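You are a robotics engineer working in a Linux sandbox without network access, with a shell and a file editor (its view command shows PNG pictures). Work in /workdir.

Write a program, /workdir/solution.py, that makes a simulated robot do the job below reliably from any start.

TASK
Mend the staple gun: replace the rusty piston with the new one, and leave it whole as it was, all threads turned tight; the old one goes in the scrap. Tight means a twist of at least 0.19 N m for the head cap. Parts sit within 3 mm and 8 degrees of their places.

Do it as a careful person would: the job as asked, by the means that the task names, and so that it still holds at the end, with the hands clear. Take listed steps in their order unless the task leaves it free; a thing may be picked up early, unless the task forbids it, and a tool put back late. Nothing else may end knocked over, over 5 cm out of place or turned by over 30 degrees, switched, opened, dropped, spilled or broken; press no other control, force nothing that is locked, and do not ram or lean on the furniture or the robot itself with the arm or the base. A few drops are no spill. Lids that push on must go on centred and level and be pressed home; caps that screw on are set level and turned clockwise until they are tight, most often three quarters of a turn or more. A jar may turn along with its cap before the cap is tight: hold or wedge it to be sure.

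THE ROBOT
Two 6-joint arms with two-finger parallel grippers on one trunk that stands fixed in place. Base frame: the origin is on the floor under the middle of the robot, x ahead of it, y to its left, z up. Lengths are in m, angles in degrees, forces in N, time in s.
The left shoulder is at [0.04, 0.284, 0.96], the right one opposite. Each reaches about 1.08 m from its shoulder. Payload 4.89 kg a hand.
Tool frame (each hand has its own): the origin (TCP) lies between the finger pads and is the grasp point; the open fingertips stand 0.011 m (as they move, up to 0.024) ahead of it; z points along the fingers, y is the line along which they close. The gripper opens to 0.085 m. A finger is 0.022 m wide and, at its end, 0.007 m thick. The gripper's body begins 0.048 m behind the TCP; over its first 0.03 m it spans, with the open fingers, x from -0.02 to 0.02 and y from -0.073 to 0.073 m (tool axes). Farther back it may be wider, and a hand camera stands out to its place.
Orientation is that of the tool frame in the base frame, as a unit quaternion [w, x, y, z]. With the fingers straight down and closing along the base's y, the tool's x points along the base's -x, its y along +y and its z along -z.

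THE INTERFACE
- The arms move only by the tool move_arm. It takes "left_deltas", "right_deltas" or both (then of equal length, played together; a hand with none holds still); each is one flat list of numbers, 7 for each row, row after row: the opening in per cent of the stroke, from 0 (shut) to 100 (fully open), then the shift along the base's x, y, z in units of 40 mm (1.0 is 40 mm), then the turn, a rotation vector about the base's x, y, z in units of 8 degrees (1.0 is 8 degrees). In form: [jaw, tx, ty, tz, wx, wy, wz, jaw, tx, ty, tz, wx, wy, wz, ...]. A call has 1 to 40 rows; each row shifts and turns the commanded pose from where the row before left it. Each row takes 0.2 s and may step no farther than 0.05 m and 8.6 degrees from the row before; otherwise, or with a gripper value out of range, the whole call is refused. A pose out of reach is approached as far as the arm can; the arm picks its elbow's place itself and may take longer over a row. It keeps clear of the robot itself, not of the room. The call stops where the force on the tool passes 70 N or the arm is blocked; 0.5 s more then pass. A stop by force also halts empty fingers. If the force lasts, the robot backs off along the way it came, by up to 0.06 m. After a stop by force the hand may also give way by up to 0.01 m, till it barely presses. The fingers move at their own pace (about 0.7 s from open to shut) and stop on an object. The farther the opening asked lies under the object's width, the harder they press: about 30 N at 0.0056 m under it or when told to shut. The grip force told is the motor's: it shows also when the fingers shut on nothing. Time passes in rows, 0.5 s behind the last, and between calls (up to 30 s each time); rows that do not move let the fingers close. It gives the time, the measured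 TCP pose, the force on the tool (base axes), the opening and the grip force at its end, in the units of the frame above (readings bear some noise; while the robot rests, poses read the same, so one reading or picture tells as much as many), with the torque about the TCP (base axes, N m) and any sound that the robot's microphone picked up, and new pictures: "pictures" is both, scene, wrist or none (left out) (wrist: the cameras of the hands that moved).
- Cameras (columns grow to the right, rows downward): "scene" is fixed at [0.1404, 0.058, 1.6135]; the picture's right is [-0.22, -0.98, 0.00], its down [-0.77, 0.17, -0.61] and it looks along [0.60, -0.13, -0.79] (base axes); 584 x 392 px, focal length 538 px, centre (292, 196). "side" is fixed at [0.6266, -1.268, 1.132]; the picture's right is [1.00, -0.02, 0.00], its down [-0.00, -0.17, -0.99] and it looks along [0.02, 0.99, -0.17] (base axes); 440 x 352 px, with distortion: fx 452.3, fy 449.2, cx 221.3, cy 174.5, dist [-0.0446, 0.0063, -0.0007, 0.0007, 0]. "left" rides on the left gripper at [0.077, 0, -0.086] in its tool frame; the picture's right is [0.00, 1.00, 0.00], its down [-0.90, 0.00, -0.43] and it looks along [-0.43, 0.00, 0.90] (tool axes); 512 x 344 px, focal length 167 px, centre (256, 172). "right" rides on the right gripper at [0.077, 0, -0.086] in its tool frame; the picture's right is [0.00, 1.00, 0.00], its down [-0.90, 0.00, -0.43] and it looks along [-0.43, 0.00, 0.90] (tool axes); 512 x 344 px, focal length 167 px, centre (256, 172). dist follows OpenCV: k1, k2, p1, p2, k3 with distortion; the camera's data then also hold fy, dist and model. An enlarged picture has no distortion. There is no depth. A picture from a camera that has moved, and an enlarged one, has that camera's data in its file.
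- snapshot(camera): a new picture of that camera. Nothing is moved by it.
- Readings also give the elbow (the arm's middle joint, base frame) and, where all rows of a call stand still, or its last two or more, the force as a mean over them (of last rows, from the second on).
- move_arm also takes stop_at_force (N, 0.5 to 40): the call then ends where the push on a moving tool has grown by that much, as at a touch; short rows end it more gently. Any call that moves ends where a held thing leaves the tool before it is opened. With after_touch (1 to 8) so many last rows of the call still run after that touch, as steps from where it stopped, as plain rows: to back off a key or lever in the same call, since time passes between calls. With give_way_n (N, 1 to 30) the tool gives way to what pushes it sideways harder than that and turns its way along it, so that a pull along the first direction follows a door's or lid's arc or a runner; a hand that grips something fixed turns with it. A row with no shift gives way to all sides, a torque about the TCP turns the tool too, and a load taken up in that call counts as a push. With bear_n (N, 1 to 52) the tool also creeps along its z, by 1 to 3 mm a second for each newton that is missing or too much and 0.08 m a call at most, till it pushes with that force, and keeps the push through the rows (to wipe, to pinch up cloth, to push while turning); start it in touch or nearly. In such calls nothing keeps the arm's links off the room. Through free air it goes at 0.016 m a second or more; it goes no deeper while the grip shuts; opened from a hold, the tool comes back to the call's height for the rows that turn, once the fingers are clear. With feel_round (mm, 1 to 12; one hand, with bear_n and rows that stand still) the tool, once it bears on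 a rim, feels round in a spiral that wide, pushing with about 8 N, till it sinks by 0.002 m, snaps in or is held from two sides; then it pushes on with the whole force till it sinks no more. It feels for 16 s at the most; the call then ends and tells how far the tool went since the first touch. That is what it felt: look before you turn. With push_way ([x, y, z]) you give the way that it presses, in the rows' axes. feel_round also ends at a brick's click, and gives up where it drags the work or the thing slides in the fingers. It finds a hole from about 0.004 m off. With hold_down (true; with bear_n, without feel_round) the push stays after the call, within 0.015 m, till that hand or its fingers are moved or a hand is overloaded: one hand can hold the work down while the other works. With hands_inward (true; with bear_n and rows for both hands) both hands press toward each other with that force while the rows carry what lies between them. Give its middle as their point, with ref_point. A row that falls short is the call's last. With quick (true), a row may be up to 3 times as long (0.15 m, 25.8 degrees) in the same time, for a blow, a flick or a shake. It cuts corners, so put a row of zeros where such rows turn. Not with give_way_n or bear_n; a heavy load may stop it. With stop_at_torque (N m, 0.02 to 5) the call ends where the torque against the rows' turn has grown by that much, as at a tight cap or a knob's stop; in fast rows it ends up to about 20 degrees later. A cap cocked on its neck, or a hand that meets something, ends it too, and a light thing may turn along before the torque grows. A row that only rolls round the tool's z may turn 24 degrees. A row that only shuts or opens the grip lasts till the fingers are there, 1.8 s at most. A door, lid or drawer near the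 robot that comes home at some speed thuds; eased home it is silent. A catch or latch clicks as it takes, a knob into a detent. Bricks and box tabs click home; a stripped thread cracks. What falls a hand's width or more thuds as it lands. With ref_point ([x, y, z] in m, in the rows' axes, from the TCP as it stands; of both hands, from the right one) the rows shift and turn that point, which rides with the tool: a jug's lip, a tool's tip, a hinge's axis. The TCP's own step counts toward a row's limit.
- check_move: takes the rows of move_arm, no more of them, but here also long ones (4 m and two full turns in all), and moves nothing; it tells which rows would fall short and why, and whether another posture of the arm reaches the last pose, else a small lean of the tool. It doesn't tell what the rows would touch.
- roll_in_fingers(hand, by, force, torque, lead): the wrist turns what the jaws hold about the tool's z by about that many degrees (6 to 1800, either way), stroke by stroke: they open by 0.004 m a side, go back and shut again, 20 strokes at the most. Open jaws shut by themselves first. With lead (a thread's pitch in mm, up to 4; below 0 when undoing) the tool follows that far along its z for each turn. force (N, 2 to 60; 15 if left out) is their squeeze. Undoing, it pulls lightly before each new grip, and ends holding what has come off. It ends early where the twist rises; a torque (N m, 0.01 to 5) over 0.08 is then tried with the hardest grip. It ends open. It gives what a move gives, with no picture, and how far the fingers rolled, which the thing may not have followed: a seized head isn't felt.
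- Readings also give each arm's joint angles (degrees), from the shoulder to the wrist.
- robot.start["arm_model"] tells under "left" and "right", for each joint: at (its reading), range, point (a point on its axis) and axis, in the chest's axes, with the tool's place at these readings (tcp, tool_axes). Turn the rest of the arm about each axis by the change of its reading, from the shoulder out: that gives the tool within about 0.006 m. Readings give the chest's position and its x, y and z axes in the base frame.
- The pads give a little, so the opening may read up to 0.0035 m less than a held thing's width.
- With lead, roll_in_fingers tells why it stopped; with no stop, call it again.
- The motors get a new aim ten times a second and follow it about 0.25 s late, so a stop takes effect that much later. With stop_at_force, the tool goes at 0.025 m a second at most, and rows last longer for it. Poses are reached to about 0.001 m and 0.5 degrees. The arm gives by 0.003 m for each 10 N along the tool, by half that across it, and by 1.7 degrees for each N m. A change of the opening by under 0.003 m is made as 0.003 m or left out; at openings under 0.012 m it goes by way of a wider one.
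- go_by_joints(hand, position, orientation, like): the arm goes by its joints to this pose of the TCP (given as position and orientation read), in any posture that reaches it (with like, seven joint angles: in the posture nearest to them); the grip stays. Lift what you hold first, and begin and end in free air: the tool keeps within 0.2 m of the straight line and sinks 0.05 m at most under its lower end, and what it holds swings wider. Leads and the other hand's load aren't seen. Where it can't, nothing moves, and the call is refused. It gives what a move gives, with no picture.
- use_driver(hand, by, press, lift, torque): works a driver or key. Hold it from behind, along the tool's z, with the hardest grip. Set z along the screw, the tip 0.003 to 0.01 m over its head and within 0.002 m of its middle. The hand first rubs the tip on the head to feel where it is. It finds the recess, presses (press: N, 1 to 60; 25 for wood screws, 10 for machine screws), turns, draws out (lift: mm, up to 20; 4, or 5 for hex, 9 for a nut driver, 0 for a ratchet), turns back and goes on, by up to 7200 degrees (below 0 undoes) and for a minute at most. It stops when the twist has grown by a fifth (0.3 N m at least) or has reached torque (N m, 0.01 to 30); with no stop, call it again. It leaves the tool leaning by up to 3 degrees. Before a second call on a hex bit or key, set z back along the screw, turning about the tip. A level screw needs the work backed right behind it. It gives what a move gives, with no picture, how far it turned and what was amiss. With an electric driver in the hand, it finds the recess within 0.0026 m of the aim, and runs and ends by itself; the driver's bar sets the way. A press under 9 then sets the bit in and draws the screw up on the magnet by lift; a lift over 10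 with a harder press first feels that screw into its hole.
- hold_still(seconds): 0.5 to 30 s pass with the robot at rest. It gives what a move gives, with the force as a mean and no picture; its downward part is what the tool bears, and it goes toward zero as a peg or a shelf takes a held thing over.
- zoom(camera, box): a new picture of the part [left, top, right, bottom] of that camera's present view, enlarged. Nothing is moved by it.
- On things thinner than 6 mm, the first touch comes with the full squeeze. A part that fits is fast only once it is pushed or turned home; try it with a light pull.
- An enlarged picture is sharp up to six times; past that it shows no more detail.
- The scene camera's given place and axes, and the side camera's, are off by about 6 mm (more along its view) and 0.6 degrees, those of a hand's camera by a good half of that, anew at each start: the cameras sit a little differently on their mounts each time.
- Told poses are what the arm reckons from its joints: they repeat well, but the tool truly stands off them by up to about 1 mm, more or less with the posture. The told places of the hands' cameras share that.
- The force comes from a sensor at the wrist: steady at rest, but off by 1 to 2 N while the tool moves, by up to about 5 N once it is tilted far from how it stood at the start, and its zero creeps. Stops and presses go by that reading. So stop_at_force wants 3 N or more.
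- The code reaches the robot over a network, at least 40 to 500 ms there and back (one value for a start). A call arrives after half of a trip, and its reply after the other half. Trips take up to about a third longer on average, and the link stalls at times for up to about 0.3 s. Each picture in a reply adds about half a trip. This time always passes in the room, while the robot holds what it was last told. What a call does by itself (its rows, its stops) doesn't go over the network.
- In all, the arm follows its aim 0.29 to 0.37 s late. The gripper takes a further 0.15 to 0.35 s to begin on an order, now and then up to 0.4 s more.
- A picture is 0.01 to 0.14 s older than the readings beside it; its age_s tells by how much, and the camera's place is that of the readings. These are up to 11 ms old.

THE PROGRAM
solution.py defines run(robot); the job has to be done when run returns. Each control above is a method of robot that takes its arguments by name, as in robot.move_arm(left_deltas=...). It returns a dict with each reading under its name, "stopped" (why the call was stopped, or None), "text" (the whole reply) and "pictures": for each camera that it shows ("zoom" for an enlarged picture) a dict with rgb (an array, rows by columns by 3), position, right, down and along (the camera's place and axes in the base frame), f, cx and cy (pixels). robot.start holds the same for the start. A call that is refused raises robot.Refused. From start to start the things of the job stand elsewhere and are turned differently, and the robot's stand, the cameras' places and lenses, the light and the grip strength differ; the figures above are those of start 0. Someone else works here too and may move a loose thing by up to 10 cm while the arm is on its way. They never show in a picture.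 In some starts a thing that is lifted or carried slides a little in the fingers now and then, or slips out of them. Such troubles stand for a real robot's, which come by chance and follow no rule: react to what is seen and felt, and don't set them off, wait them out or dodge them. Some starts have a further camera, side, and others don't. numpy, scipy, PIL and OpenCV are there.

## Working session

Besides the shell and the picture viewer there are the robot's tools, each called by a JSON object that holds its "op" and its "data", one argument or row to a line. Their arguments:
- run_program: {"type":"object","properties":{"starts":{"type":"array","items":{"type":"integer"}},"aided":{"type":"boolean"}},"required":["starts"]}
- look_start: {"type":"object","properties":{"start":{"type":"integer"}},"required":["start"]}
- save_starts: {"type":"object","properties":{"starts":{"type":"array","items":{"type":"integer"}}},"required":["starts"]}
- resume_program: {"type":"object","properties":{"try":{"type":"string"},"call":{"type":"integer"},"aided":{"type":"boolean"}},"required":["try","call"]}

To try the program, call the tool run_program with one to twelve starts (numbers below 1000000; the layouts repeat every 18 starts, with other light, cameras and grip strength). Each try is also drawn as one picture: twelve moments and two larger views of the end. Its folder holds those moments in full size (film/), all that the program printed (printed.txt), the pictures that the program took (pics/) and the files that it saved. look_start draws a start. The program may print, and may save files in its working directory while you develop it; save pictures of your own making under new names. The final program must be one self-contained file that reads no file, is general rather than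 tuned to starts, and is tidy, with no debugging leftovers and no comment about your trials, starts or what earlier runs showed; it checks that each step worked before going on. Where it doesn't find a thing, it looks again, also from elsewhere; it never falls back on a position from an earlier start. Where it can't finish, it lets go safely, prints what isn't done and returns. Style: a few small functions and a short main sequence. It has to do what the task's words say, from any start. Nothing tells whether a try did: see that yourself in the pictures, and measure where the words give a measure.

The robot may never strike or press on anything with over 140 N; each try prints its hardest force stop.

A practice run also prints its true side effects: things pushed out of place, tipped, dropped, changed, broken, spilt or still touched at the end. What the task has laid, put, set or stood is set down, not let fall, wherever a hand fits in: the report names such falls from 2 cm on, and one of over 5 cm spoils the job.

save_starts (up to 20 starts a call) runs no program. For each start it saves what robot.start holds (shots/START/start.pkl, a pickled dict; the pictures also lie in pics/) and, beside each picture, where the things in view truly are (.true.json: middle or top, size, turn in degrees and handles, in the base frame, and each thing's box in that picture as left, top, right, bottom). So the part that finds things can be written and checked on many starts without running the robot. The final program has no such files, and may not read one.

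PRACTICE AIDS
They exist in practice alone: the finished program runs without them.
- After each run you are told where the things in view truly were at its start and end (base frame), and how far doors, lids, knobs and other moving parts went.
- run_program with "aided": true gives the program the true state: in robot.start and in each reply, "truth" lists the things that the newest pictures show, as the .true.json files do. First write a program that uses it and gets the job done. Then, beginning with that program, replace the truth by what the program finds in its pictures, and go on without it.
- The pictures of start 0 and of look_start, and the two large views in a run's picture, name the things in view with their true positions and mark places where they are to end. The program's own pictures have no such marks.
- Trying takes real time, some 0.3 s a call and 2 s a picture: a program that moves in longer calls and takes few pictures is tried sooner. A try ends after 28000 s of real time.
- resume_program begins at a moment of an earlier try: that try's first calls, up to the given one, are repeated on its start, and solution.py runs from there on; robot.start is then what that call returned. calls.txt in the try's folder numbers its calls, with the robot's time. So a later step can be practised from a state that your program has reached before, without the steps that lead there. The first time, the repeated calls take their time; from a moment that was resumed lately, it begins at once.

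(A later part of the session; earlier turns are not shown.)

View /tmp/m.png

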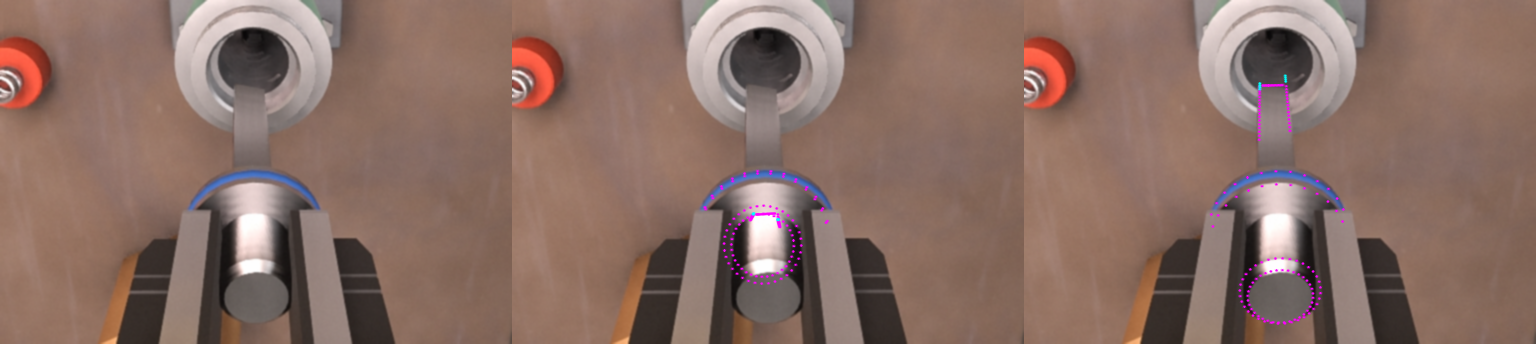

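```bash
cd /workdir && cat mk && wc -l dev/*.py && cat dev/job.py
```

```text
#!/bin/sh
cd /workdir; cat dev/core.py dev/vis.py dev/shapes.py dev/job.py > dev/final.py
if [ "$1" = final ]; then cp dev/final.py solution.py; else cat dev/final.py dev/dbg.py > solution.py; fi
python3 -m pyflakes dev/final.py 2>/dev/null; python3 -c "import ast;ast.parse(open('solution.py').read())"
    64 dev/collect.py
   336 dev/core.py
    96 dev/core0.py
    17 dev/data.py
   144 dev/dbg.py
    33 dev/e.py
     4 dev/ed.py
     9 dev/faults.py
  1478 dev/final.py
   856 dev/job.py
    41 dev/lib0.py
    20 dev/lint.py
    39 dev/off.py
    60 dev/shapes.py
  1449 dev/solution_v3.py
   226 dev/vis.py
    48 dev/vis0.py
   174 dev/vis1.py
  5094 total


# ---------------------------------------------------------------- the parts

# seat: height over the table in the whole gun; reach: how far along the part the fingertips may go;
# entry: from how far over its seat it is felt in; opening, squeeze: the jaws' widths to pass and to
# hold it; pinch: where the fingertips go to hold it by its end faces; rests: heights and tilts in
# which it lies still.
Part = namedtuple("Part", "radius seat reach entry opening squeeze pinch rests")
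PISTON = Part(0.014, 0.144, -0.0075, 0.085, 0.03, 0.0, (0.0078, 0, 0), [(0.0139, 83)])
PARTS = {
    "cap": Part(0.026, 0.167, 0.0145, 0.03, 0.07, 0.034, (-0.012, 0, 0),
                [(0.025, 0), (0.026, 90), (0.025, 180)]),
    "valve": Part(0.017, 0.160, 0.008, 0.02, 0.051, 0.026, (-0.006, 0, -0.008),
                  [(0.01, 0), (0.017, 90), (0.0164, 154)]),
    "spring": Part(0.008, 0.178, 0.0068, 0.012, 0.03, 0.008, (-0.002, 0, 0),
                   [(0.008, 0), (0.008, 90)]),
    "rusty piston": PISTON,
    "new piston": PISTON,
}
# The shapes by which a part is known, and how far it extends. The spring and the rusty piston have
# so much play where they go that their place in the fingers need not be measured.
Looks = namedtuple("Looks", "upright lying held from_afar size")
LOOKS = {
    "cap": Looks(CAP, CAP, CAP, glimpse("grey", 0.018), 0.035),
    "valve": Looks(VALVE, VALVE, VALVE, glimpse("red", 0.01), 0.025),
    "spring": Looks(SPRING, SPRING, None, glimpse("metal", 0.003), 0.02),
    "rusty piston": Looks(RUSTY_UPRIGHT, RUSTY_LYING, None, glimpse("rust", 0.006), 0.08),
    "new piston": Looks(NEW_UPRIGHT, NEW_LYING, NEW_HELD, glimpse("blue", 0.006), 0.08),
}
FIXTURES = {"leaflet": (LEAFLET, 0.02), "tray": (TRAY, 0.01), "holder": (HOLDER, 0.005)}
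LEAST_SCORE = 0.5
PITCH, CAP_UNSCREWED = 0.0015, 0.0045
SLOT_PLAY, GRIP_PLAY = 13, 0.006


def resting(height, degrees):
    """A part that lies so high and so tilted, with its x axis on top."""
    return frame(height * UP, turn(Y, 180 - degrees) @ turn(UP, 180))


def shape_of(name, pose):
    return LOOKS[name].upright if tilt(pose) < 45 else LOOKS[name].lying


def grip_on(name, lean=0.0):
    """The tool's pose in the part's frame: leaning from its axis, and as deep as the table allows."""
    part, axes = PARTS[name], turn(Y, -lean)
    sine, cosine = axes[2, 0], axes[2, 2]
    across = max(-0.008 * sine, 0.011 * abs(cosine) + 0.001 - part.radius) if lean % 180 else 0.0
    along = (part.reach - 0.011 * sine) * np.sign(cosine)
    return frame([across, 0, along] - FINGERTIP * axes[:, 2], axes)


def blade_grips(*leans):
    """Grips on the blade of a lying piston, with the fingertips just over the table."""
    axes = turn(Y, -np.array(leans, float))
    tips = lattice(0, 0, [0.04, 0.06, 0.072]) @ np.array([X, Y, [0.12, 0, 1]]) - 0.0105 * X
    lifts = 0.011 * abs(np.cos(np.radians(np.add(leans, 7))))
    return [frame(tip + lift * X - FINGERTIP * axis[:, 2], axis) for tip in tips for axis, lift in zip(axes, lifts)]


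def grips_on(name):
    """The usual grips on the part, and then those that do for moving it out of a tight spot."""
    usual = [grip_on(name, lean) for lean in (0, *range(24, 160, 7), 180)]
    by_ends = frame(PARTS[name].pinch, np.stack([Y, -UP, -X], 1) @ turn(X, [0, -14, 14])) @ frame(-FINGERTIP * UP)
    awkward = [grip_on(name, 12), *combined(TURNS[[0, 2, -2]], by_ends[:1 if "piston" in name else 3])]
    if "piston" in name:
        usual, awkward = usual[:10] + blade_grips(75, 83)[:4], awkward + blade_grips(55, 68, 83, 98, 110, 125)
    return [np.concatenate([grips, grips @ TURNS[12]]) for grips in (usual, awkward)]


# ---------------------------------------------------------------- the bench

class Bench:
    """The arms, and what is known of the things on the table."""

    def __init__(self, robot):
        self.robot, self.arms = robot, [Arm(robot, "left"), Arm(robot, "right")]
        self.things = {"stand": frame(robot.start["chest position"])}
        self.centre = self.first_views = self.views = None
        self.scrapped = self.closed = False

    @property
    def arm(self):
        """The arm that does the measuring and fitting."""
        return self.arms[0]

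    def pose(self, name):
        if name not in self.things:
            raise Trouble(f"the {name} is not to be seen")
        return self.things[name]

    def without(self, name):
        return {other: pose for other, pose in self.things.items() if other != name}

    def seat(self, name):
        """Where the part sits in the whole gun."""
        return swivelled(self.things["gun"] @ frame(PARTS[name].seat * UP, DOWNWARD), 90)

    def holder_seat(self):
        return self.pose("holder") @ frame(0.082 * UP, DOWNWARD)

    def is_at(self, name, pose, tolerance=0.004):
        return name in self.things and apart(self.things[name], pose) < tolerance

    def in_gun(self, name):
        return "gun" in self.things and self.is_at(name, self.seat(name), 0.05)

    def tray_margin(self, pistons):
        """How far a piston that lies in each of the poses is inside the tray's walls."""
        ends = carry(inv(self.pose("tray")) @ pistons, lattice(0, 0, [-0.02, 0, 0.078]))
        return ([0.07, 0.055] - abs(ends[..., :2]) - [[0.007], [0.014], [0.004]]).min((-2, -1))

    def in_tray(self, name):
        return bool({name, "tray"} <= set(self.things) and self.tray_margin(self.things[name]) > -0.007)

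    def floor(self, point):
        """The point under this one on the table, the tray's floor or the gun's plate."""
        for name, middle, half, height in (("tray", 0, [0.072, 0.057], 0.004), ("gun", 0.0735, [0.1135, 0.044], 0.008)):
            if name in self.things and (abs(towards(self.things[name], point) - middle * X)[:2] < half).all():
                return np.r_[point[:2], place(self.things["gun"])[2] + height]
        return np.r_[point[:2], place(self.things["gun"])[2]]


def best_of(arm, poses, rooms, costs=0.0):
    """The merit and the index of the pose with enough room and the least cost."""
    costs = costs + 2e-5 * abs(arm.spin(poses) - arm.spin(arm.aim))
    merits = np.where(rooms < LEAST_ROOM, -np.inf, np.minimum(rooms, 0.03) - costs)
    return merits.max(), merits.argmax()


def park(bench, arm):
    home = arm.pose_at(arm.base + [0.32, -0.14 * arm.side, 0.24])
    if apart(arm.pose, home) > 0.01:
        travel(arm, home, bench.things)


def make_way_for(bench, arm):
    park(bench, bench.arms[arm is bench.arm])


# ---------------------------------------------------------------- getting ready

def table_tint(views, centre, half):
    """The table's colour in these views: it is the reddest of the large, bright things round the centre."""
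    colours = np.concatenate([view.sample(view.log, centre + square(half, 0.01)) for view in views])
    colours = colours[colours[:, 1] >= np.percentile(colours[:, 1], 80) - 0.8]
    tints = colours[:, :2] - colours[:, 1:]
    return np.median(tints[np.argsort(tints[:, 0])][int(0.7 * len(tints)):int(0.9 * len(tints))], 0)


def find_gun(bench):
    """Find the gun roughly, and give the work to the nearer arm, unless its camera is dazzled."""
    middle, cameras = np.array([0.65, -0.1, TABLE]), ("scene", "left", "right")
    for lookout in (None, [0.4, 0.2, 0.28], [0.3, 0.0, 0.28]):
        for arm in bench.arms if lookout else ():
            arm.glide(arm.pose_at(arm.base + np.multiply(lookout, [1, arm.side, 1])))
        views = [View(bench.robot.snapshot(camera=name)["pictures"][name]) for name in cameras]
        for view in views:
            view.adjust(np.zeros(6), table_tint([view], middle, 0.35))
        gun, score = candidates(views, GUN, frame(middle), 0.7, 0.008, ALL_ROUND)[0]
        if score > LEAST_SCORE:
            bench.things["gun"], bench.centre = gun, place(gun)
            dazzled = {name: (view.log.min(2) > 5.55).mean() > 0.2 for name, view in zip(cameras, views)}
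            bench.arms.sort(key=lambda arm: np.linalg.norm(arm.base - place(gun)) + 0.2 * dazzled[arm.name])
            return
    raise Trouble("the staple gun is not to be seen")


def overview(bench, centre):
    """Wide and enlarged pictures of the table round the centre, from three places high above it."""
    arm, wide, near = bench.arm, [], []
    make_way_for(bench, arm)
    outward = unit((centre - arm.base) * [1, 1, 0])
    middle = arm.base + np.clip((centre - arm.base) @ outward - 0.05, 0.35, 0.7) * outward
    for sideways in (-0.14, 0.0, 0.14):
        travel(arm, arm.pose_at(np.r_[middle[:2], TABLE + 0.43] + sideways * np.cross(UP, outward)), bench.things)
        wide.append(arm.look(centre, 1.0))
        near.append(arm.look(centre, 0.24))
    return wide, near


def height_by_touch(bench, point):
    """The height of a top face near the point, felt with the shut fingers."""
    arm = bench.arm
    above = frame(point + (FINGERTIP + 0.02) * UP, arm.aim[:3, :3])
    travel(arm, above, bench.things)
    arm.set_jaw(0.0)
    arm.glide(shifted(above, -0.01 * UP))
    met = arm.touches(shifted(above, -0.027 * UP), step=0.0006)
    height = place(arm.pose)[2] - FINGERTIP
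    arm.glide(above)
    arm.set_jaw(STROKE)
    if not met:
        raise Trouble("the fingers did not meet the head cap")
    return height


def calibrate(bench):
    """Find the camera's true mounting and the gun's axis from views of the cap and a touch on it."""
    arm, cap, cameras, seen = bench.arm, bench.seat("cap"), [], []
    across = np.cross(UP, unit((place(cap) - arm.base) * [1, 1, 0]))
    for sideways, height, spin in ((0.05, 0.115, 0), (-0.05, 0.115, 0), (0, 0.07, 0), (0, 0.07, -120), (0, 0.07, 120)):
        arm.glide(arm.pose_at(place(cap) + sideways * across + height * UP, spin))
        view = arm.look(place(cap) + 0.025 * UP, 0.04)
        found, score = refine([view], CAP[1:3], cap, [0.016, 0.016, 0.008, 0, 0, 0], [0.001, 0.001, 0.004, 0, 0, 0])
        if score > 0.9 * LEAST_SCORE:
            cameras.append(view.told)
            seen.append(inv(view.camera) @ shifted(found, 0.025 * UP))
    if len(seen) < 4:
        raise Trouble("the head cap is not to be seen")
    centre = place(np.array(cameras) @ seen).mean(0)
    top = height_by_touch(bench, np.r_[centre[:2], place(cap)[2] + 0.025])

    def misses(x):
        errors = place(np.array(cameras) @ mounting(x[:6]) @ seen) - np.r_[x[6:], top]
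        return np.r_[errors.ravel() / 0.00015, x[:3] / 0.004, x[3:6] / 0.007]

    fit = optimize.least_squares(misses, np.r_[np.zeros(6), centre[:2]], x_scale=0.001).x
    arm.mount = fit[:6]
    bench.things["gun"] = frame(np.r_[fit[6:], top - 0.025 - PARTS["cap"].seat], bench.things["gun"][:3, :3])


def get_ready(bench):
    """Learn the table's colour, the camera's mounting and the gun's pose; gives the first pictures."""
    find_gun(bench)
    arm, things = bench.arm, bench.things
    wide, near = overview(bench, bench.centre)
    arm.tint = table_tint(wide, bench.centre, 0.2)
    for view in wide:
        view.adjust(arm.mount, arm.tint)
    things["gun"], score = candidates(wide, GUN, things["gun"], 0.05, 0.005, ALL_ROUND)[0]
    if score < LEAST_SCORE:
        raise Trouble("the staple gun is not where it was expected")
    calibrate(bench)
    for view in wide + near:
        view.adjust(arm.mount, arm.tint)
    things["gun"] = refine(wide, GUN, things["gun"], [0, 0, 0, 0, 0, 6], [0, 0, 0, 0, 0, 1])[0]
    things.update({name: bench.seat(name) for name in ("cap", "valve", "rusty piston")})
    bench.first_views = wide
    return wide, near


# ---------------------------------------------------------------- finding things

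def close_ups(bench, point, half):
    """Two pictures of the point, from either side and as near and steep as can be; none if it is out of reach."""
    arm, stands = bench.arm, lattice([0, 20, 40], np.arange(0.16, 0.37, 0.04))
    poses = combined(frame(point) @ TURNS, frame([0, 0, 0], turn(Y, 180 - stands[:, 0])) @ frame(-stands[:, 1:] * UP))
    pairs = np.array([poses @ frame([-0.077, sideways, 0]) for sideways in (-0.06, 0.06)])
    rooms = room(arm, pairs, bench.things, arm.jaw, arm.held).min(0) - 0.01
    merit, index = best_of(arm, pairs[0], rooms, np.tile(stands @ [0.001, 0.1], len(TURNS)))
    views = []
    for pose in pairs[:, index] if merit > -np.inf else ():
        with suppress(OutOfReach):
            travel(arm, pose, bench.things)
            views.append(arm.look(point, half))
    return views


def fits_on_floor(bench, name, views, point):
    """The best fit of the part near the point, for each way that it can rest."""
    for height, degrees in PARTS[name].rests:
        guess = shifted(resting(height, degrees), bench.floor(point))
        shape, half = shape_of(name, guess), max(0.025, 0.7 * LOOKS[name].size)
        headings, swing = (np.arange(0, 360, 5), 4) if degrees % 180 else ([0.0], 0)
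        pose = candidates(views[:1] if "piston" in name else views, shape, guess, half, 0.0016, headings, 1)[0][0]
        level = frame(bench.floor(place(pose)) + height * UP, pose[:3, :3])
        yield refine(views, shape, level, [0.003, 0.003, 0, 0, 0, swing], [0.001, 0.001, 0, 0, 0, 2])
        if "piston" in name:
            yield fit_propped(views, shape, pose)


def fit_propped(views, shape, pose):
    """The fit of a piston with an end on something: on the same line of sight, but higher and tipped."""
    ray = unit(place(views[0].camera) - place(pose))
    across = unit(np.cross(ray, pose[:3, 2]))
    pose = shifted(pose, 0.009 * ray)
    pivot = frame(place(pose), np.stack([np.cross(across, ray), across, ray], 1))
    spans, steps = [0.0015, 0.0015, 0.015, 0, 32, 10], [0.0015, 0.0015, 0.003, 0, 4, 2]
    pose, score = refine(views, shape, pose, spans, steps, pivot)
    return pose, score - 0.1


def fits_on_seat(name, views, seat):
    """The best fits of the part at a seat, the less trusted the odder: home, raised, and cocked as after a fall."""
    shape, rise = LOOKS[name].upright, 0.3 * PARTS[name].entry
    home, score = refine(views, shape, seat, [0.014, 0.014, 0, 0, 0, 0], [0.001] * 6)
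    yield home, score - 0.08
    raised, score = refine(views, shape, shifted(seat, rise * UP), [0.014, 0.014, rise + 0.008, 0, 0, 0], [0.0013] * 6)
    yield raised, score - 0.14
    top = shifted(frame(place(raised)), -SOLIDS[name][0][0][2] * UP)
< truncated lines 318-513 >
...y for way in ways if way[0] > -np.inf]:
            break
    return ways


Plan = namedtuple("Plan", "merit arm source grip kind target is_final")


def shows_blade(grip, is_calibrated):
    """Whether the hand camera can measure a piston in this grip well enough to aim it at the holder."""
    by_head = abs(grip[2, 1]) < 0.5 and grip[2, 3] < 0
    return by_head and (is_calibrated and grip[0, 0] > -0.3 or grip[2, 2] > 0.95)


def plan(bench, name, ways):
    """The best place to which one of the ways of holding the part can bring it."""
    for rank, (kind, targets, costs) in enumerate(places_for(bench, name)):
        plans = []
        for merit, source, arm, grip in ways:
            if kind != "holder" or shows_blade(grip, arm is bench.arm):
                later, target = best_end(bench, arm, name, targets, grip, costs)
                if later > -np.inf:
                    plans.append(Plan(merit + later, arm, source, grip, kind, target, rank == 0))
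        if plans:
            return max(plans, key=lambda entry: entry.merit)
    raise Trouble(f"there is no room to move the {name}")


# ---------------------------------------------------------------- taking and putting

def close_on(arm, name):
    arm.set_jaw(PARTS[name].squeeze)
    if not PARTS[name].squeeze + 0.001 < arm.width < (0.014 if "piston" in name else 2 * PARTS[name].radius) + 0.004:
        raise Trouble(f"the fingers did not close on the {name}")


def take(bench, arm, name, source, grip):
    """Go over the part, make sure of its place, and close the fingers on it."""
    make_way_for(bench, arm)
    arm.set_jaw(PARTS[name].opening)
    travel(arm, shifted(source @ grip, 0.035 * UP), bench.things)
    if arm is bench.arm and unit(place(arm.camera(arm.pose)) - place(source))[2] > 0.6:
        source = confirm_part(arm, name, source)
        arm.glide(shifted(source @ grip, 0.03 * UP))
    tool = source @ grip
    if arm.touches(tool, step=0.004, force=6):
        if place(arm.pose)[2] > place(tool)[2] + 0.002:
            raise Trouble(f"the fingers met something beside the {name}")
        arm.glide(shifted(arm.aim, 0.001 * UP))
    close_on(arm, name)
    source = shifted(source, tool[:3, 1] * (tool[:3, 1] @ (place(arm.pose) - place(tool))))
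    del bench.things[name]
    arm.held = Held(name, inv(source) @ arm.pose, arm.width)


def take_from_above(bench, name, spin=0.0):
    """Take an upright part from above; a piston with the flat of its blade towards the camera."""
    arm, pose, grip = bench.arm, bench.pose(name), grip_on(name)
    if "piston" in name:
        poses, grip = pose @ TURNS[::12], grip @ TURNS[6]
    else:
        poses = pose @ TURNS
    merit, source = best_end(bench, arm, name, poses, grip, 1e-4 * abs(arm.spin(poses @ grip) - spin))
    if merit == -np.inf:
        raise Trouble(f"there is no room to take the {name} from above")
    take(bench, arm, name, source, grip)


def let_go(bench, arm, pose):
    name, arm.held = arm.held.name, None
    bench.things[name] = pose
    arm.set_jaw(PARTS[name].opening)
    arm.glide(shifted(arm.aim, 0.035 * UP))


def tool_for(bench, arm, target):
    """The tool's pose that brings the part, as it is held now, to the target."""
    tool = target @ arm.held.grip
    if headroom(arm, shifted(tool, GRIP_PLAY * UP), bench.things, arm.jaw) < -LEAST_ROOM:
        raise NoRoom(f"there is no room to put the {arm.held.name} down as it is held")
    return tool


def set_down(bench, arm, target, height=0.018):
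    """Lower the held part from the height till it rests, and let it go."""
    name, tool = arm.held.name, tool_for(bench, arm, target)
    travel(arm, shifted(tool, height * UP), bench.things)
    if not arm.touches(shifted(tool, -0.012 * UP), step=0.001):
        raise Trouble(f"the {name} met nothing to rest on")
    let_go(bench, arm, shifted(target, (place(arm.pose) - place(tool)) * [1, 1, 0]))


def scrap(bench, arm, target):
    """Lay the rusty piston into the tray, and see that it lies there."""
    name, tray = arm.held.name, bench.pose("tray")
    travel(arm, shifted(target @ arm.held.grip, 0.045 * UP), bench.things)
    seen = confirm(arm, "tray", TRAY, tray, 0.14, 0.024)
    if apart(seen, tray) > 0.018:
        raise Trouble("the tray is not where it was expected")
    set_down(bench, arm, shifted(target, (place(seen) - place(tray)) / 2), 0.035)
    bench.things[name] = confirm_part(arm, name, bench.things[name], 0.024)
    bench.scrapped = bench.in_tray(name)
    if not bench.scrapped:
        raise Trouble(f"the {name} does not lie in the tray")


def feel_in(arm, tool, height, radius):
    """Feel down from the height to the tool's pose, and where a rim is met, round about; gives the height left."""
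    for offset in np.r_[circle(0, 0, 1), circle(radius, 0, 6)]:
        arm.glide(shifted(tool, offset + (height + 0.003) * UP))
        if not arm.touches(shifted(tool, offset - 0.01 * UP), step=0.002):
            raise Trouble(f"the {arm.held.name} met nothing to rest on")
        height = place(arm.pose)[2] - place(tool)[2]
        if height < 0.002:
            break
    return height


def centre_blade(arm, seat):
    """Turn the piston to one side of its slot, where it slips in the fingers, and back to the middle."""
    paths = [swivelled(seat, way * np.array([2 * SLOT_PLAY, SLOT_PLAY])) @ inv(seat) @ arm.aim for way in (-1, 1)]
    for pose in min(paths, key=lambda path: abs(arm.spin(path[0]))):
        arm.follow(arm.line(arm.aim, pose, roll=3))


def insert(bench, seat, in_holder=False):
    """Put the held part into the seat; where it stays blocked, measure again, search wider and turn it a little."""
    arm, name = bench.arm, bench.arm.held.name
    entry, in_slot = PARTS[name].entry, "piston" in name and not in_holder
    for radius, swing in ((0.0013, 0), (0.0022, 0), (0.0013, 1), (0.0013, -1)):
        travel(arm, shifted(seat @ arm.held.grip, (entry + 0.012) * UP), bench.things)
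        if LOOKS[name].held:
            check_grip(arm)
        if in_holder:
            bench.things["holder"] = confirm(arm, "holder", HOLE, bench.pose("holder"), 0.04)
            seat, radius = frame(place(bench.holder_seat()), seat[:3, :3]), 3 * radius
        if in_slot:
            if abs(arm.held.grip[1, 0]) < 0.6:
                raise Trouble("the blade stands askew in the fingers")
            seats = swivelled(seat, np.array([0, 180]))
            seat = seats[abs(arm.spin(seats @ arm.held.grip)).argmin()]
        tool = tool_for(bench, arm, swivelled(seat, swing * SLOT_PLAY * in_slot))
        arm.glide(shifted(tool, (entry + 0.008) * UP))
        if feel_in(arm, tool, entry, radius) < 0.005:
            if in_slot:
                centre_blade(arm, seat)
            return let_go(bench, arm, seat)
        arm.glide(shifted(arm.aim, (place(tool)[2] + entry - place(arm.aim)[2]) * UP))
    raise Trouble(f"the {name} does not go in")


def deliver(bench, chosen):
    """Put the held part where the plan says; True if that is the best of its places."""
    if chosen.kind == "holder":
        insert(bench, chosen.target, in_holder=True)
    elif chosen.kind == "tray":
        scrap(bench, chosen.arm, chosen.target)
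    else:
        set_down(bench, chosen.arm, chosen.target)
    return chosen.is_final


def put_held_away(bench, arm):
    return deliver(bench, plan(bench, arm.held.name, [(0.0, None, arm, arm.held.grip)]))


def make_room_round(bench, name):
    """Move the nearest part that is in the way of the fingers aside."""
    near = [other for other in PARTS if other != name and bench.is_at(other, bench.pose(name), 0.1)]
    for other in sorted(near, key=lambda other: apart(bench.pose(other), bench.pose(name))):
        if not bench.in_gun(other) and ways_to_take(bench, other):
            return put_away(bench, other)


def put_away(bench, name):
    """Bring the part to the best of its places, by way of the others where no one grip will do."""
    for _ in range(4):
        if not (ways := ways_to_take(bench, name)):
            make_room_round(bench, name)
            ways = ways_to_take(bench, name)
        chosen = plan(bench, name, ways)
        take(bench, chosen.arm, name, chosen.source, chosen.grip)
        try:
            done = deliver(bench, chosen)
        except NoRoom:
            done = put_held_away(bench, chosen.arm)
        if done:
            return
    raise Trouble(f"the {name} cannot be brought to its place")


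# ---------------------------------------------------------------- the cap's thread

def stroke(arm, point, spin, roll=20, **options):
    """Turn the tool to the spin about the upright line through the point, following the thread."""
    rise = PITCH * (arm.spin(arm.aim) - spin) / 360 * UP
    return arm.follow(arm.line(arm.aim, arm.pose_at(point + rise, spin), roll=roll), **options)


def grip_cap_anew(arm, point, spin):
    arm.set_jaw(PARTS["cap"].opening)
    arm.glide(arm.pose_at(point, spin))
    close_on(arm, "cap")


def take_cap_off(bench):
    """Turn the cap back till it can be lifted, and set it aside."""
    arm = bench.arm
    take_from_above(bench, "cap", 150)
    held, arm.held = arm.held, None
    bench.things["cap"] = arm.pose @ inv(held.grip)
    for _ in range(9):
        point = np.r_[place(bench.seat("cap"))[:2], place(arm.pose)[2]]
        if not arm.touches(shifted(arm.aim, 0.005 * UP), step=0.0005, force=5):
            del bench.things["cap"]
            arm.held = held
            return put_held_away(bench, arm)
        grip_cap_anew(arm, point, 150)
        if not stroke(arm, point, -150):
            raise Trouble("the cap does not turn")
    raise Trouble("the cap does not come off")


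def tighten_cap(bench):
    """Screw the cap down till the twist is enough, and feel that it is as low as it was."""
    arm, seat = bench.arm, bench.seat("cap")
    take_from_above(bench, "cap", -150)
    held, arm.held = arm.held, None
    bench.things["cap"] = arm.pose @ inv(held.grip)
    for _ in range(8):
        if not stroke(arm, np.r_[place(seat)[:2], place(arm.aim)[2]], 150, roll=15, bear_n=5, stop_at_torque=0.1):
            break
        arm.aim = shifted(arm.aim, (place(arm.pose) - place(arm.aim)) * UP)
        grip_cap_anew(arm, np.r_[place(seat)[:2], place(arm.pose)[2]], -150)
    for _ in range(20):
        if arm.twist > 0.27:
            break
        if arm.spin(arm.aim) > 165:
            grip_cap_anew(arm, place(arm.aim), 120)
        stroke(arm, place(arm.aim), arm.spin(arm.aim) + 3)
    tight, arm.held = arm.twist > 0.27, held
    let_go(bench, arm, seat)
    if not tight or abs(height_by_touch(bench, place(seat) + 0.025 * UP) - 0.025 - place(seat)[2]) > 0.0015:
        raise Trouble("the cap is not screwed down tight")


# ---------------------------------------------------------------- the job

def fit(bench, name):
    """Stand the part up if need be, put it into the gun from above, and see that it sits there."""
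    arm, seat = bench.arm, shifted(bench.seat(name), CAP_UNSCREWED * UP * (name == "cap"))
    pose = bench.pose(name)
    if tilt(pose) > 10 or best_end(bench, arm, name, pose @ TURNS, grip_on(name))[0] == -np.inf:
        put_away(bench, name)
    take_from_above(bench, name)
    seats = swivelled(seat, np.array([0, 180]) if "piston" in name else ALL_ROUND)
    insert(bench, seats[abs(arm.spin(seats @ arm.held.grip) - arm.spin(arm.aim) / 2).argmin()])
    if apart(confirm_part(arm, name, bench.things[name]), seat) > 0.003:
        raise Trouble(f"the {name} does not sit right")


def check_spring(bench):
    arm, seat = bench.arm, bench.seat("spring")
    travel(arm, arm.pose_at(place(seat) + 0.045 * UP, arm.spin(arm.aim)), bench.things)
    if apart(confirm_part(arm, "spring", seat), seat) > 0.003:
        raise Trouble("the spring does not sit right")


def take_apart(bench):
    if bench.in_gun("cap"):
        take_cap_off(bench)
    if bench.in_gun("rusty piston"):
        if bench.in_gun("valve"):
            put_away(bench, "valve")
        put_away(bench, "rusty piston")


def put_together(bench):
    for name in ("new piston", "valve"):
        if not bench.is_at(name, bench.seat(name)):
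            fit(bench, name)
    if "spring" in bench.things:
        fit(bench, "spring")
        del bench.things["spring"]
    check_spring(bench)
    fit(bench, "cap")
    tighten_cap(bench)
    bench.closed = True


def mend(bench):
    """Do what is still to be done."""
    if not bench.closed:
        if not (bench.in_gun("new piston") or bench.is_at("new piston", bench.holder_seat(), 0.01)):
            put_away(bench, "new piston")
        take_apart(bench)
        put_together(bench)
    if not bench.scrapped:
        put_away(bench, "rusty piston")


def back_off(bench):
    """Lift both hands clear of the things, and open those that hold nothing."""
    for arm in bench.arms:
        arm.aim = arm.pose
        if not arm.held:
            arm.set_jaw(min(STROKE, max(arm.jaw, arm.width + 0.012)))
        if place(arm.pose)[2] < TABLE + 0.3:
            lifts = shifted(arm.aim, lattice(0, 0, [0.1, 0.075, 0.05, 0.035]))
            if arm.touches(lifts[(slack(arm, lifts) > 0).argmax()], step=0.005, force=15):
                raise Trouble(f"the {arm.name} hand is caught")
            arm.aim = arm.pose
        if not arm.held:
            arm.set_jaw(STROKE)


def free_hands(bench):
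    for arm in bench.arms:
        if arm.held:
            make_way_for(bench, arm)
            put_held_away(bench, arm)


def survey(bench):
    take_stock(bench, None if bench.first_views else get_ready(bench))


def lower_and_let_go(bench):
    """Put what a hand still holds straight down on whatever is under it."""
    for arm in bench.arms:
        if arm.held:
            arm.touches(shifted(arm.aim, (TABLE - place(arm.aim)[2]) * UP), step=0.004)
            let_go(bench, arm, arm.pose @ inv(arm.held.grip))


def withdraw(bench):
    back_off(bench)
    for arm in bench.arms:
        park(bench, arm)


def give_up(bench):
    attempt(bench, back_off, free_hands)
    attempt(bench, lower_and_let_go)
    undone = [] if bench.scrapped else ["the rusty piston is not in the scrap"]
    undone += [f"the {name} is not in the gun" for name in ("new piston", "valve", "cap") if not bench.in_gun(name)]
    undone += [] if bench.closed else ["the cap is not screwed tight"]
    print("Not done:", "; ".join(undone))


def attempt(bench, *steps):
    """Take the steps in turn; gives what went wrong, or None."""
    try:
        for step in steps:
            step(bench)
    except (Trouble, bench.robot.Refused) as trouble:
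        print("Trouble:", trouble)
        return str(trouble)


def run(robot):
    bench, troubles = Bench(robot), []
    while trouble := attempt(bench, back_off, survey, free_hands, mend):
        troubles.append(trouble)
        if troubles.count(trouble) > 4 or len(troubles) > 14:
            give_up(bench)
            break
    attempt(bench, withdraw)
```

```bash
cd /workdir && sed -n 255,460p dev/job.py
```

```text
    for pose in pairs[:, index] if merit > -np.inf else ():
        with suppress(OutOfReach):
            travel(arm, pose, bench.things)
            views.append(arm.look(point, half))
    return views


def fits_on_floor(bench, name, views, point):
    """The best fit of the part near the point, for each way that it can rest."""
    for height, degrees in PARTS[name].rests:
        guess = shifted(resting(height, degrees), bench.floor(point))
        shape, half = shape_of(name, guess), max(0.025, 0.7 * LOOKS[name].size)
        headings, swing = (np.arange(0, 360, 5), 4) if degrees % 180 else ([0.0], 0)
        pose = candidates(views[:1] if "piston" in name else views, shape, guess, half, 0.0016, headings, 1)[0][0]
        level = frame(bench.floor(place(pose)) + height * UP, pose[:3, :3])
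        yield refine(views, shape, level, [0.003, 0.003, 0, 0, 0, swing], [0.001, 0.001, 0, 0, 0, 2])
        if "piston" in name:
            yield fit_propped(views, shape, pose)


def fit_propped(views, shape, pose):
    """The fit of a piston with an end on something: on the same line of sight, but higher and tipped."""
    ray = unit(place(views[0].camera) - place(pose))
    across = unit(np.cross(ray, pose[:3, 2]))
    pose = shifted(pose, 0.009 * ray)
    pivot = frame(place(pose), np.stack([np.cross(across, ray), across, ray], 1))
    spans, steps = [0.0015, 0.0015, 0.015, 0, 32, 10], [0.0015, 0.0015, 0.003, 0, 4, 2]
    pose, score = refine(views, shape, pose, spans, steps, pivot)
    return pose, score - 0.1


def fits_on_seat(name, views, seat):
    """The best fits of the part at a seat, the less trusted the odder: home, raised, and cocked as after a fall."""
    shape, rise = LOOKS[name].upright, 0.3 * PARTS[name].entry
    home, score = refine(views, shape, seat, [0.014, 0.014, 0, 0, 0, 0], [0.001] * 6)
    yield home, score - 0.08
    raised, score = refine(views, shape, shifted(seat, rise * UP), [0.014, 0.014, rise + 0.008, 0, 0, 0], [0.0013] * 6)
    yield raised, score - 0.14
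    top = shifted(frame(place(raised)), -SOLIDS[name][0][0][2] * UP)
    cocked, score = refine(views, shape, raised, [0.002, 0.002, 0.003, 24, 24, 0], [0.001, 0.001, 0.0015, 6, 6, 0], top)
    yield cocked, score - 0.22


def find_near(bench, name, guess):
    """Look for the part at a seat or on the floor near the guess; True if it is there."""
    views = close_ups(bench, place(guess), 0.035 + LOOKS[name].size)
    if not views:
        return False
    if place(guess)[2] > TABLE + (0.024 if name == "spring" else 0.06):
        fits = fits_on_seat(name, views, guess)
    else:
        fits = fits_on_floor(bench, name, views, place(guess))
    pose, score = max(fits, key=lambda fit: fit[1])
    if score > LEAST_SCORE:
        bench.things[name] = pose
    return score > LEAST_SCORE


def distinct(poses, distance):
    return [pose for i, pose in enumerate(poses) if all(apart(pose, other) > distance for other in poses[:i])]


def usual_places(bench, name, last):
    """Where the part is if it was left alone or has fallen straight back."""
    poses = [last[name]] if name in last else []
    if name == "spring":
        if "valve" in bench.things and tilt(bench.things["valve"]) < 10:
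            poses.append(shifted(bench.things["valve"], 0.018 * UP))
    elif name != "new piston" or not bench.in_gun("rusty piston"):
        poses.append(bench.seat(name))
    if name == "new piston" and "holder" in last:
        poses.append(bench.holder_seat())
    return distinct(poses, 0.01)


def suspects(bench, name, wide, near):
    """Places where the pictures show something like the part, the likeliest first."""
    level, found = shifted(resting(*PARTS[name].rests[0]), place(bench.things["gun"])), []
    for views in (wide, *zip(wide)):
        found += candidates(views, LOOKS[name].from_afar, level, 0.6, 0.003, count=3)
    for view in near if "piston" in name else ():
        found += candidates([view], LOOKS[name].lying, level, 0.5, 0.002, np.arange(0, 360, 6), 1)
    others = bench.without("gun")
    found = [pose for pose, score in sorted(found, key=lambda pair: -pair[1]) if score > 0.25]
    yield from distinct([pose for pose in found if gaps(place(pose), others) > 0], 0.015)[:5]


def open_to_view(bench, name):
    """Whether the part is still needed, and neither in a hand nor covered by another in the gun."""
    if any(arm.held and arm.held.name == name for arm in bench.arms) or name == "rusty piston" and bench.scrapped:
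        return False
    if name == "spring":
        return not (bench.in_gun("cap") and bench.in_gun("valve") or bench.arm.held and bench.arm.held.name == "valve")
    covers = {"cap": [], "valve": ["cap"]}.get(name, ["cap", "valve"])
    return not (bench.in_gun(name) and any(map(bench.in_gun, covers)))


def find_fixture(bench, name, wide):
    shape, step = FIXTURES[name]
    around, half, least = (name, 0.14, 0.3) if name in bench.things else ("gun", 0.6, 0.4)
    pose, score = candidates(wide, shape, bench.things[around], half, step, ALL_ROUND)[0]
    if score > least:
        bench.things[name] = pose
    return score > least


def find_part(bench, name, wide, near, last):
    """Look closely wherever the part may be; True if it was found or need not be."""
    if not open_to_view(bench, name):
        return True
    guesses = chain(usual_places(bench, name, last), suspects(bench, name, wide, near))
    bench.things.pop(name, None)
    return any(find_near(bench, name, guess) for guess in guesses)


def take_stock(bench, pictures=None):
    """Find all things anew, the outer parts first; where one is missing, look again from elsewhere."""
    last, fixtures, parts = dict(bench.things), list(FIXTURES), list(PARTS)
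    for along in (0.0, -0.25, 0.3):
        wide, near = pictures or overview(bench, bench.centre + along * bench.things["gun"][:3, 0])
        if not along:
            bench.views, pictures = wide, None
            for view, earlier in zip(wide, bench.first_views):
                view.earlier = earlier
        fixtures = [name for name in fixtures if not find_fixture(bench, name, wide)]
        while parts and not fixtures and find_part(bench, parts[0], wide, near, last):
            del parts[0]
        if not parts:
            break
    else:
        raise Trouble(f"the {(fixtures + parts)[0]} is not to be seen")
    if "valve" in bench.things and bench.is_at("spring", shifted(bench.things["valve"], 0.018 * UP), 0.006):
        del bench.things["spring"]
    bench.scrapped |= bench.in_tray("rusty piston")


def confirm(arm, name, shape, pose, half, span=0.008):
    """The thing's pose as seen from where the hand stands, which must be near the given one."""
    swing = 6 if 45 < tilt(pose) < 170 else 0
    middle = place(pose) + 0.078 * UP if name == "holder" else place(pose)
    pose, score = refine([arm.look(middle, half)], shape, pose, [span, span, 0, 0, 0, swing], [span / 8] * 5 + [1.5])
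    if score < 0.9 * LEAST_SCORE:
        raise Trouble(f"the {name} is not where it was expected")
    return pose


def confirm_part(arm, name, pose, span=0.008):
    half = 0.052 if "piston" in name and tilt(pose) > 45 else 0.032
    return confirm(arm, name, shape_of(name, pose), pose, half + span, span)


def check_grip(arm):
    """Measure how the held part has slid and swung in the fingers, and how a blade is turned."""
    name, guess = arm.held.name, arm.pose @ inv(arm.held.grip)
    along, across = guess[:3, 2], unit(np.cross(arm.pose[:3, 1], guess[:3, 2]))
    pads = place(guess) + (PARTS[name].reach - 0.006) * along
    pivot = frame(pads, np.stack([across, np.cross(along, across), along], 1))
    if "piston" in name:
        pose, score = fit_held_piston(arm, LOOKS[name].held, guess, pivot)
    else:
        spans, steps = [0, 0.001, 0.01, 0, 12, 0], [0, 0.0005, 0.001, 0, 3, 0]
        pose, score = refine([arm.look(place(guess), 0.045)], LOOKS[name].held, guess, spans, steps, pivot)
    if score < 0.8 * LEAST_SCORE:
        raise Trouble(f"the {name} is not to be seen in the fingers")
    arm.held = arm.held._replace(grip=inv(pose) @ arm.pose)


def fit_held_piston(arm, shape, guess, pivot):
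    """The piston's pose and score. Its blade's turn is kept only in a grip from above, which shows it well."""
    from_above = arm.held.grip[2, 2] > 0.95
    views = [arm.look(place(guess) + 0.025 * guess[:3, 2], 0.04 if from_above else 0.065)]
    fits = [refine(views, shape, rolled, [0, 0.001, 0.01, 2.5, 32, 0], [0, 0.0005, 0.001, 0.5, 1, 0], pivot)
            for rolled in guess @ TURNS[:1 if from_above else 12:3]]
    pose = max(fits, key=lambda fit: fit[1])[0]
    spans, steps = [0.0005, 0.0005, 0.002, 2.5, 2.5, 90], [0.0005, 0.0005, 0.002, 0.5, 0.5, 10]
    pose, score = refine(views, shape, pose, spans, steps, pose)
    if from_above:
        return refine(views, TIP, pose, [0, 0, 0.003, 0, 0, 16], [0, 0, 0.0003, 0, 0, 2], pose)[0], score
    return side(pose, place(pose) + guess[:3, 0])[0], score


# ---------------------------------------------------------------- choosing grips and places

def bare_spots(bench, radius, count=30):
    """Places on the table near the gun with nothing round them, and how little each is liked."""
    gun, step = bench.things["gun"], 0.005
    spots = place(gun) + square(0.45, step).reshape(181, 181, 3)
    bare = np.max([view.sample(view.map("table"), spots) for view in bench.views], 0) > 0.5
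    clear = step * ndimage.distance_transform_edt(np.pad(ndimage.median_filter(bare, 2), 1))[1:-1, 1:-1]
    spots = spots[::4, ::4].reshape(-1, 3)
    free = np.minimum(clear[::4, ::4].ravel() + 0.01, gaps(spots, bench.things))
    costs = 0.1 * apart(frame(spots), gun) - 0.4 * np.minimum(free, radius + 0.06) + (free < radius + 0.01)
    best = np.argsort(costs)[:count]
    return spots[best], costs[best] - costs.min()


def places_for(bench, name):
    """Where the part may be put away, best first: a kind of place, its poses and their costs."""
    rests = [shifted(resting(*rest), -0.029 * X * ("piston" in name)) for rest in PARTS[name].rests]
    next_arm = bench.arm
    if name == "new piston":
        yield "holder", bench.holder_seat() @ TURNS, 0.0
    if name == "rusty piston":
        floor = bench.pose("tray") @ frame(lattice(ticks(0.03, 0.01), ticks(0.02, 0.005), 0.004))
        poses = combined(floor, TURNS, rests[0] @ ROLLS)
        margins, next_arm = bench.tray_margin(poses), min(bench.arms, key=lambda arm: apart(frame(arm.base), floor[0]))
```

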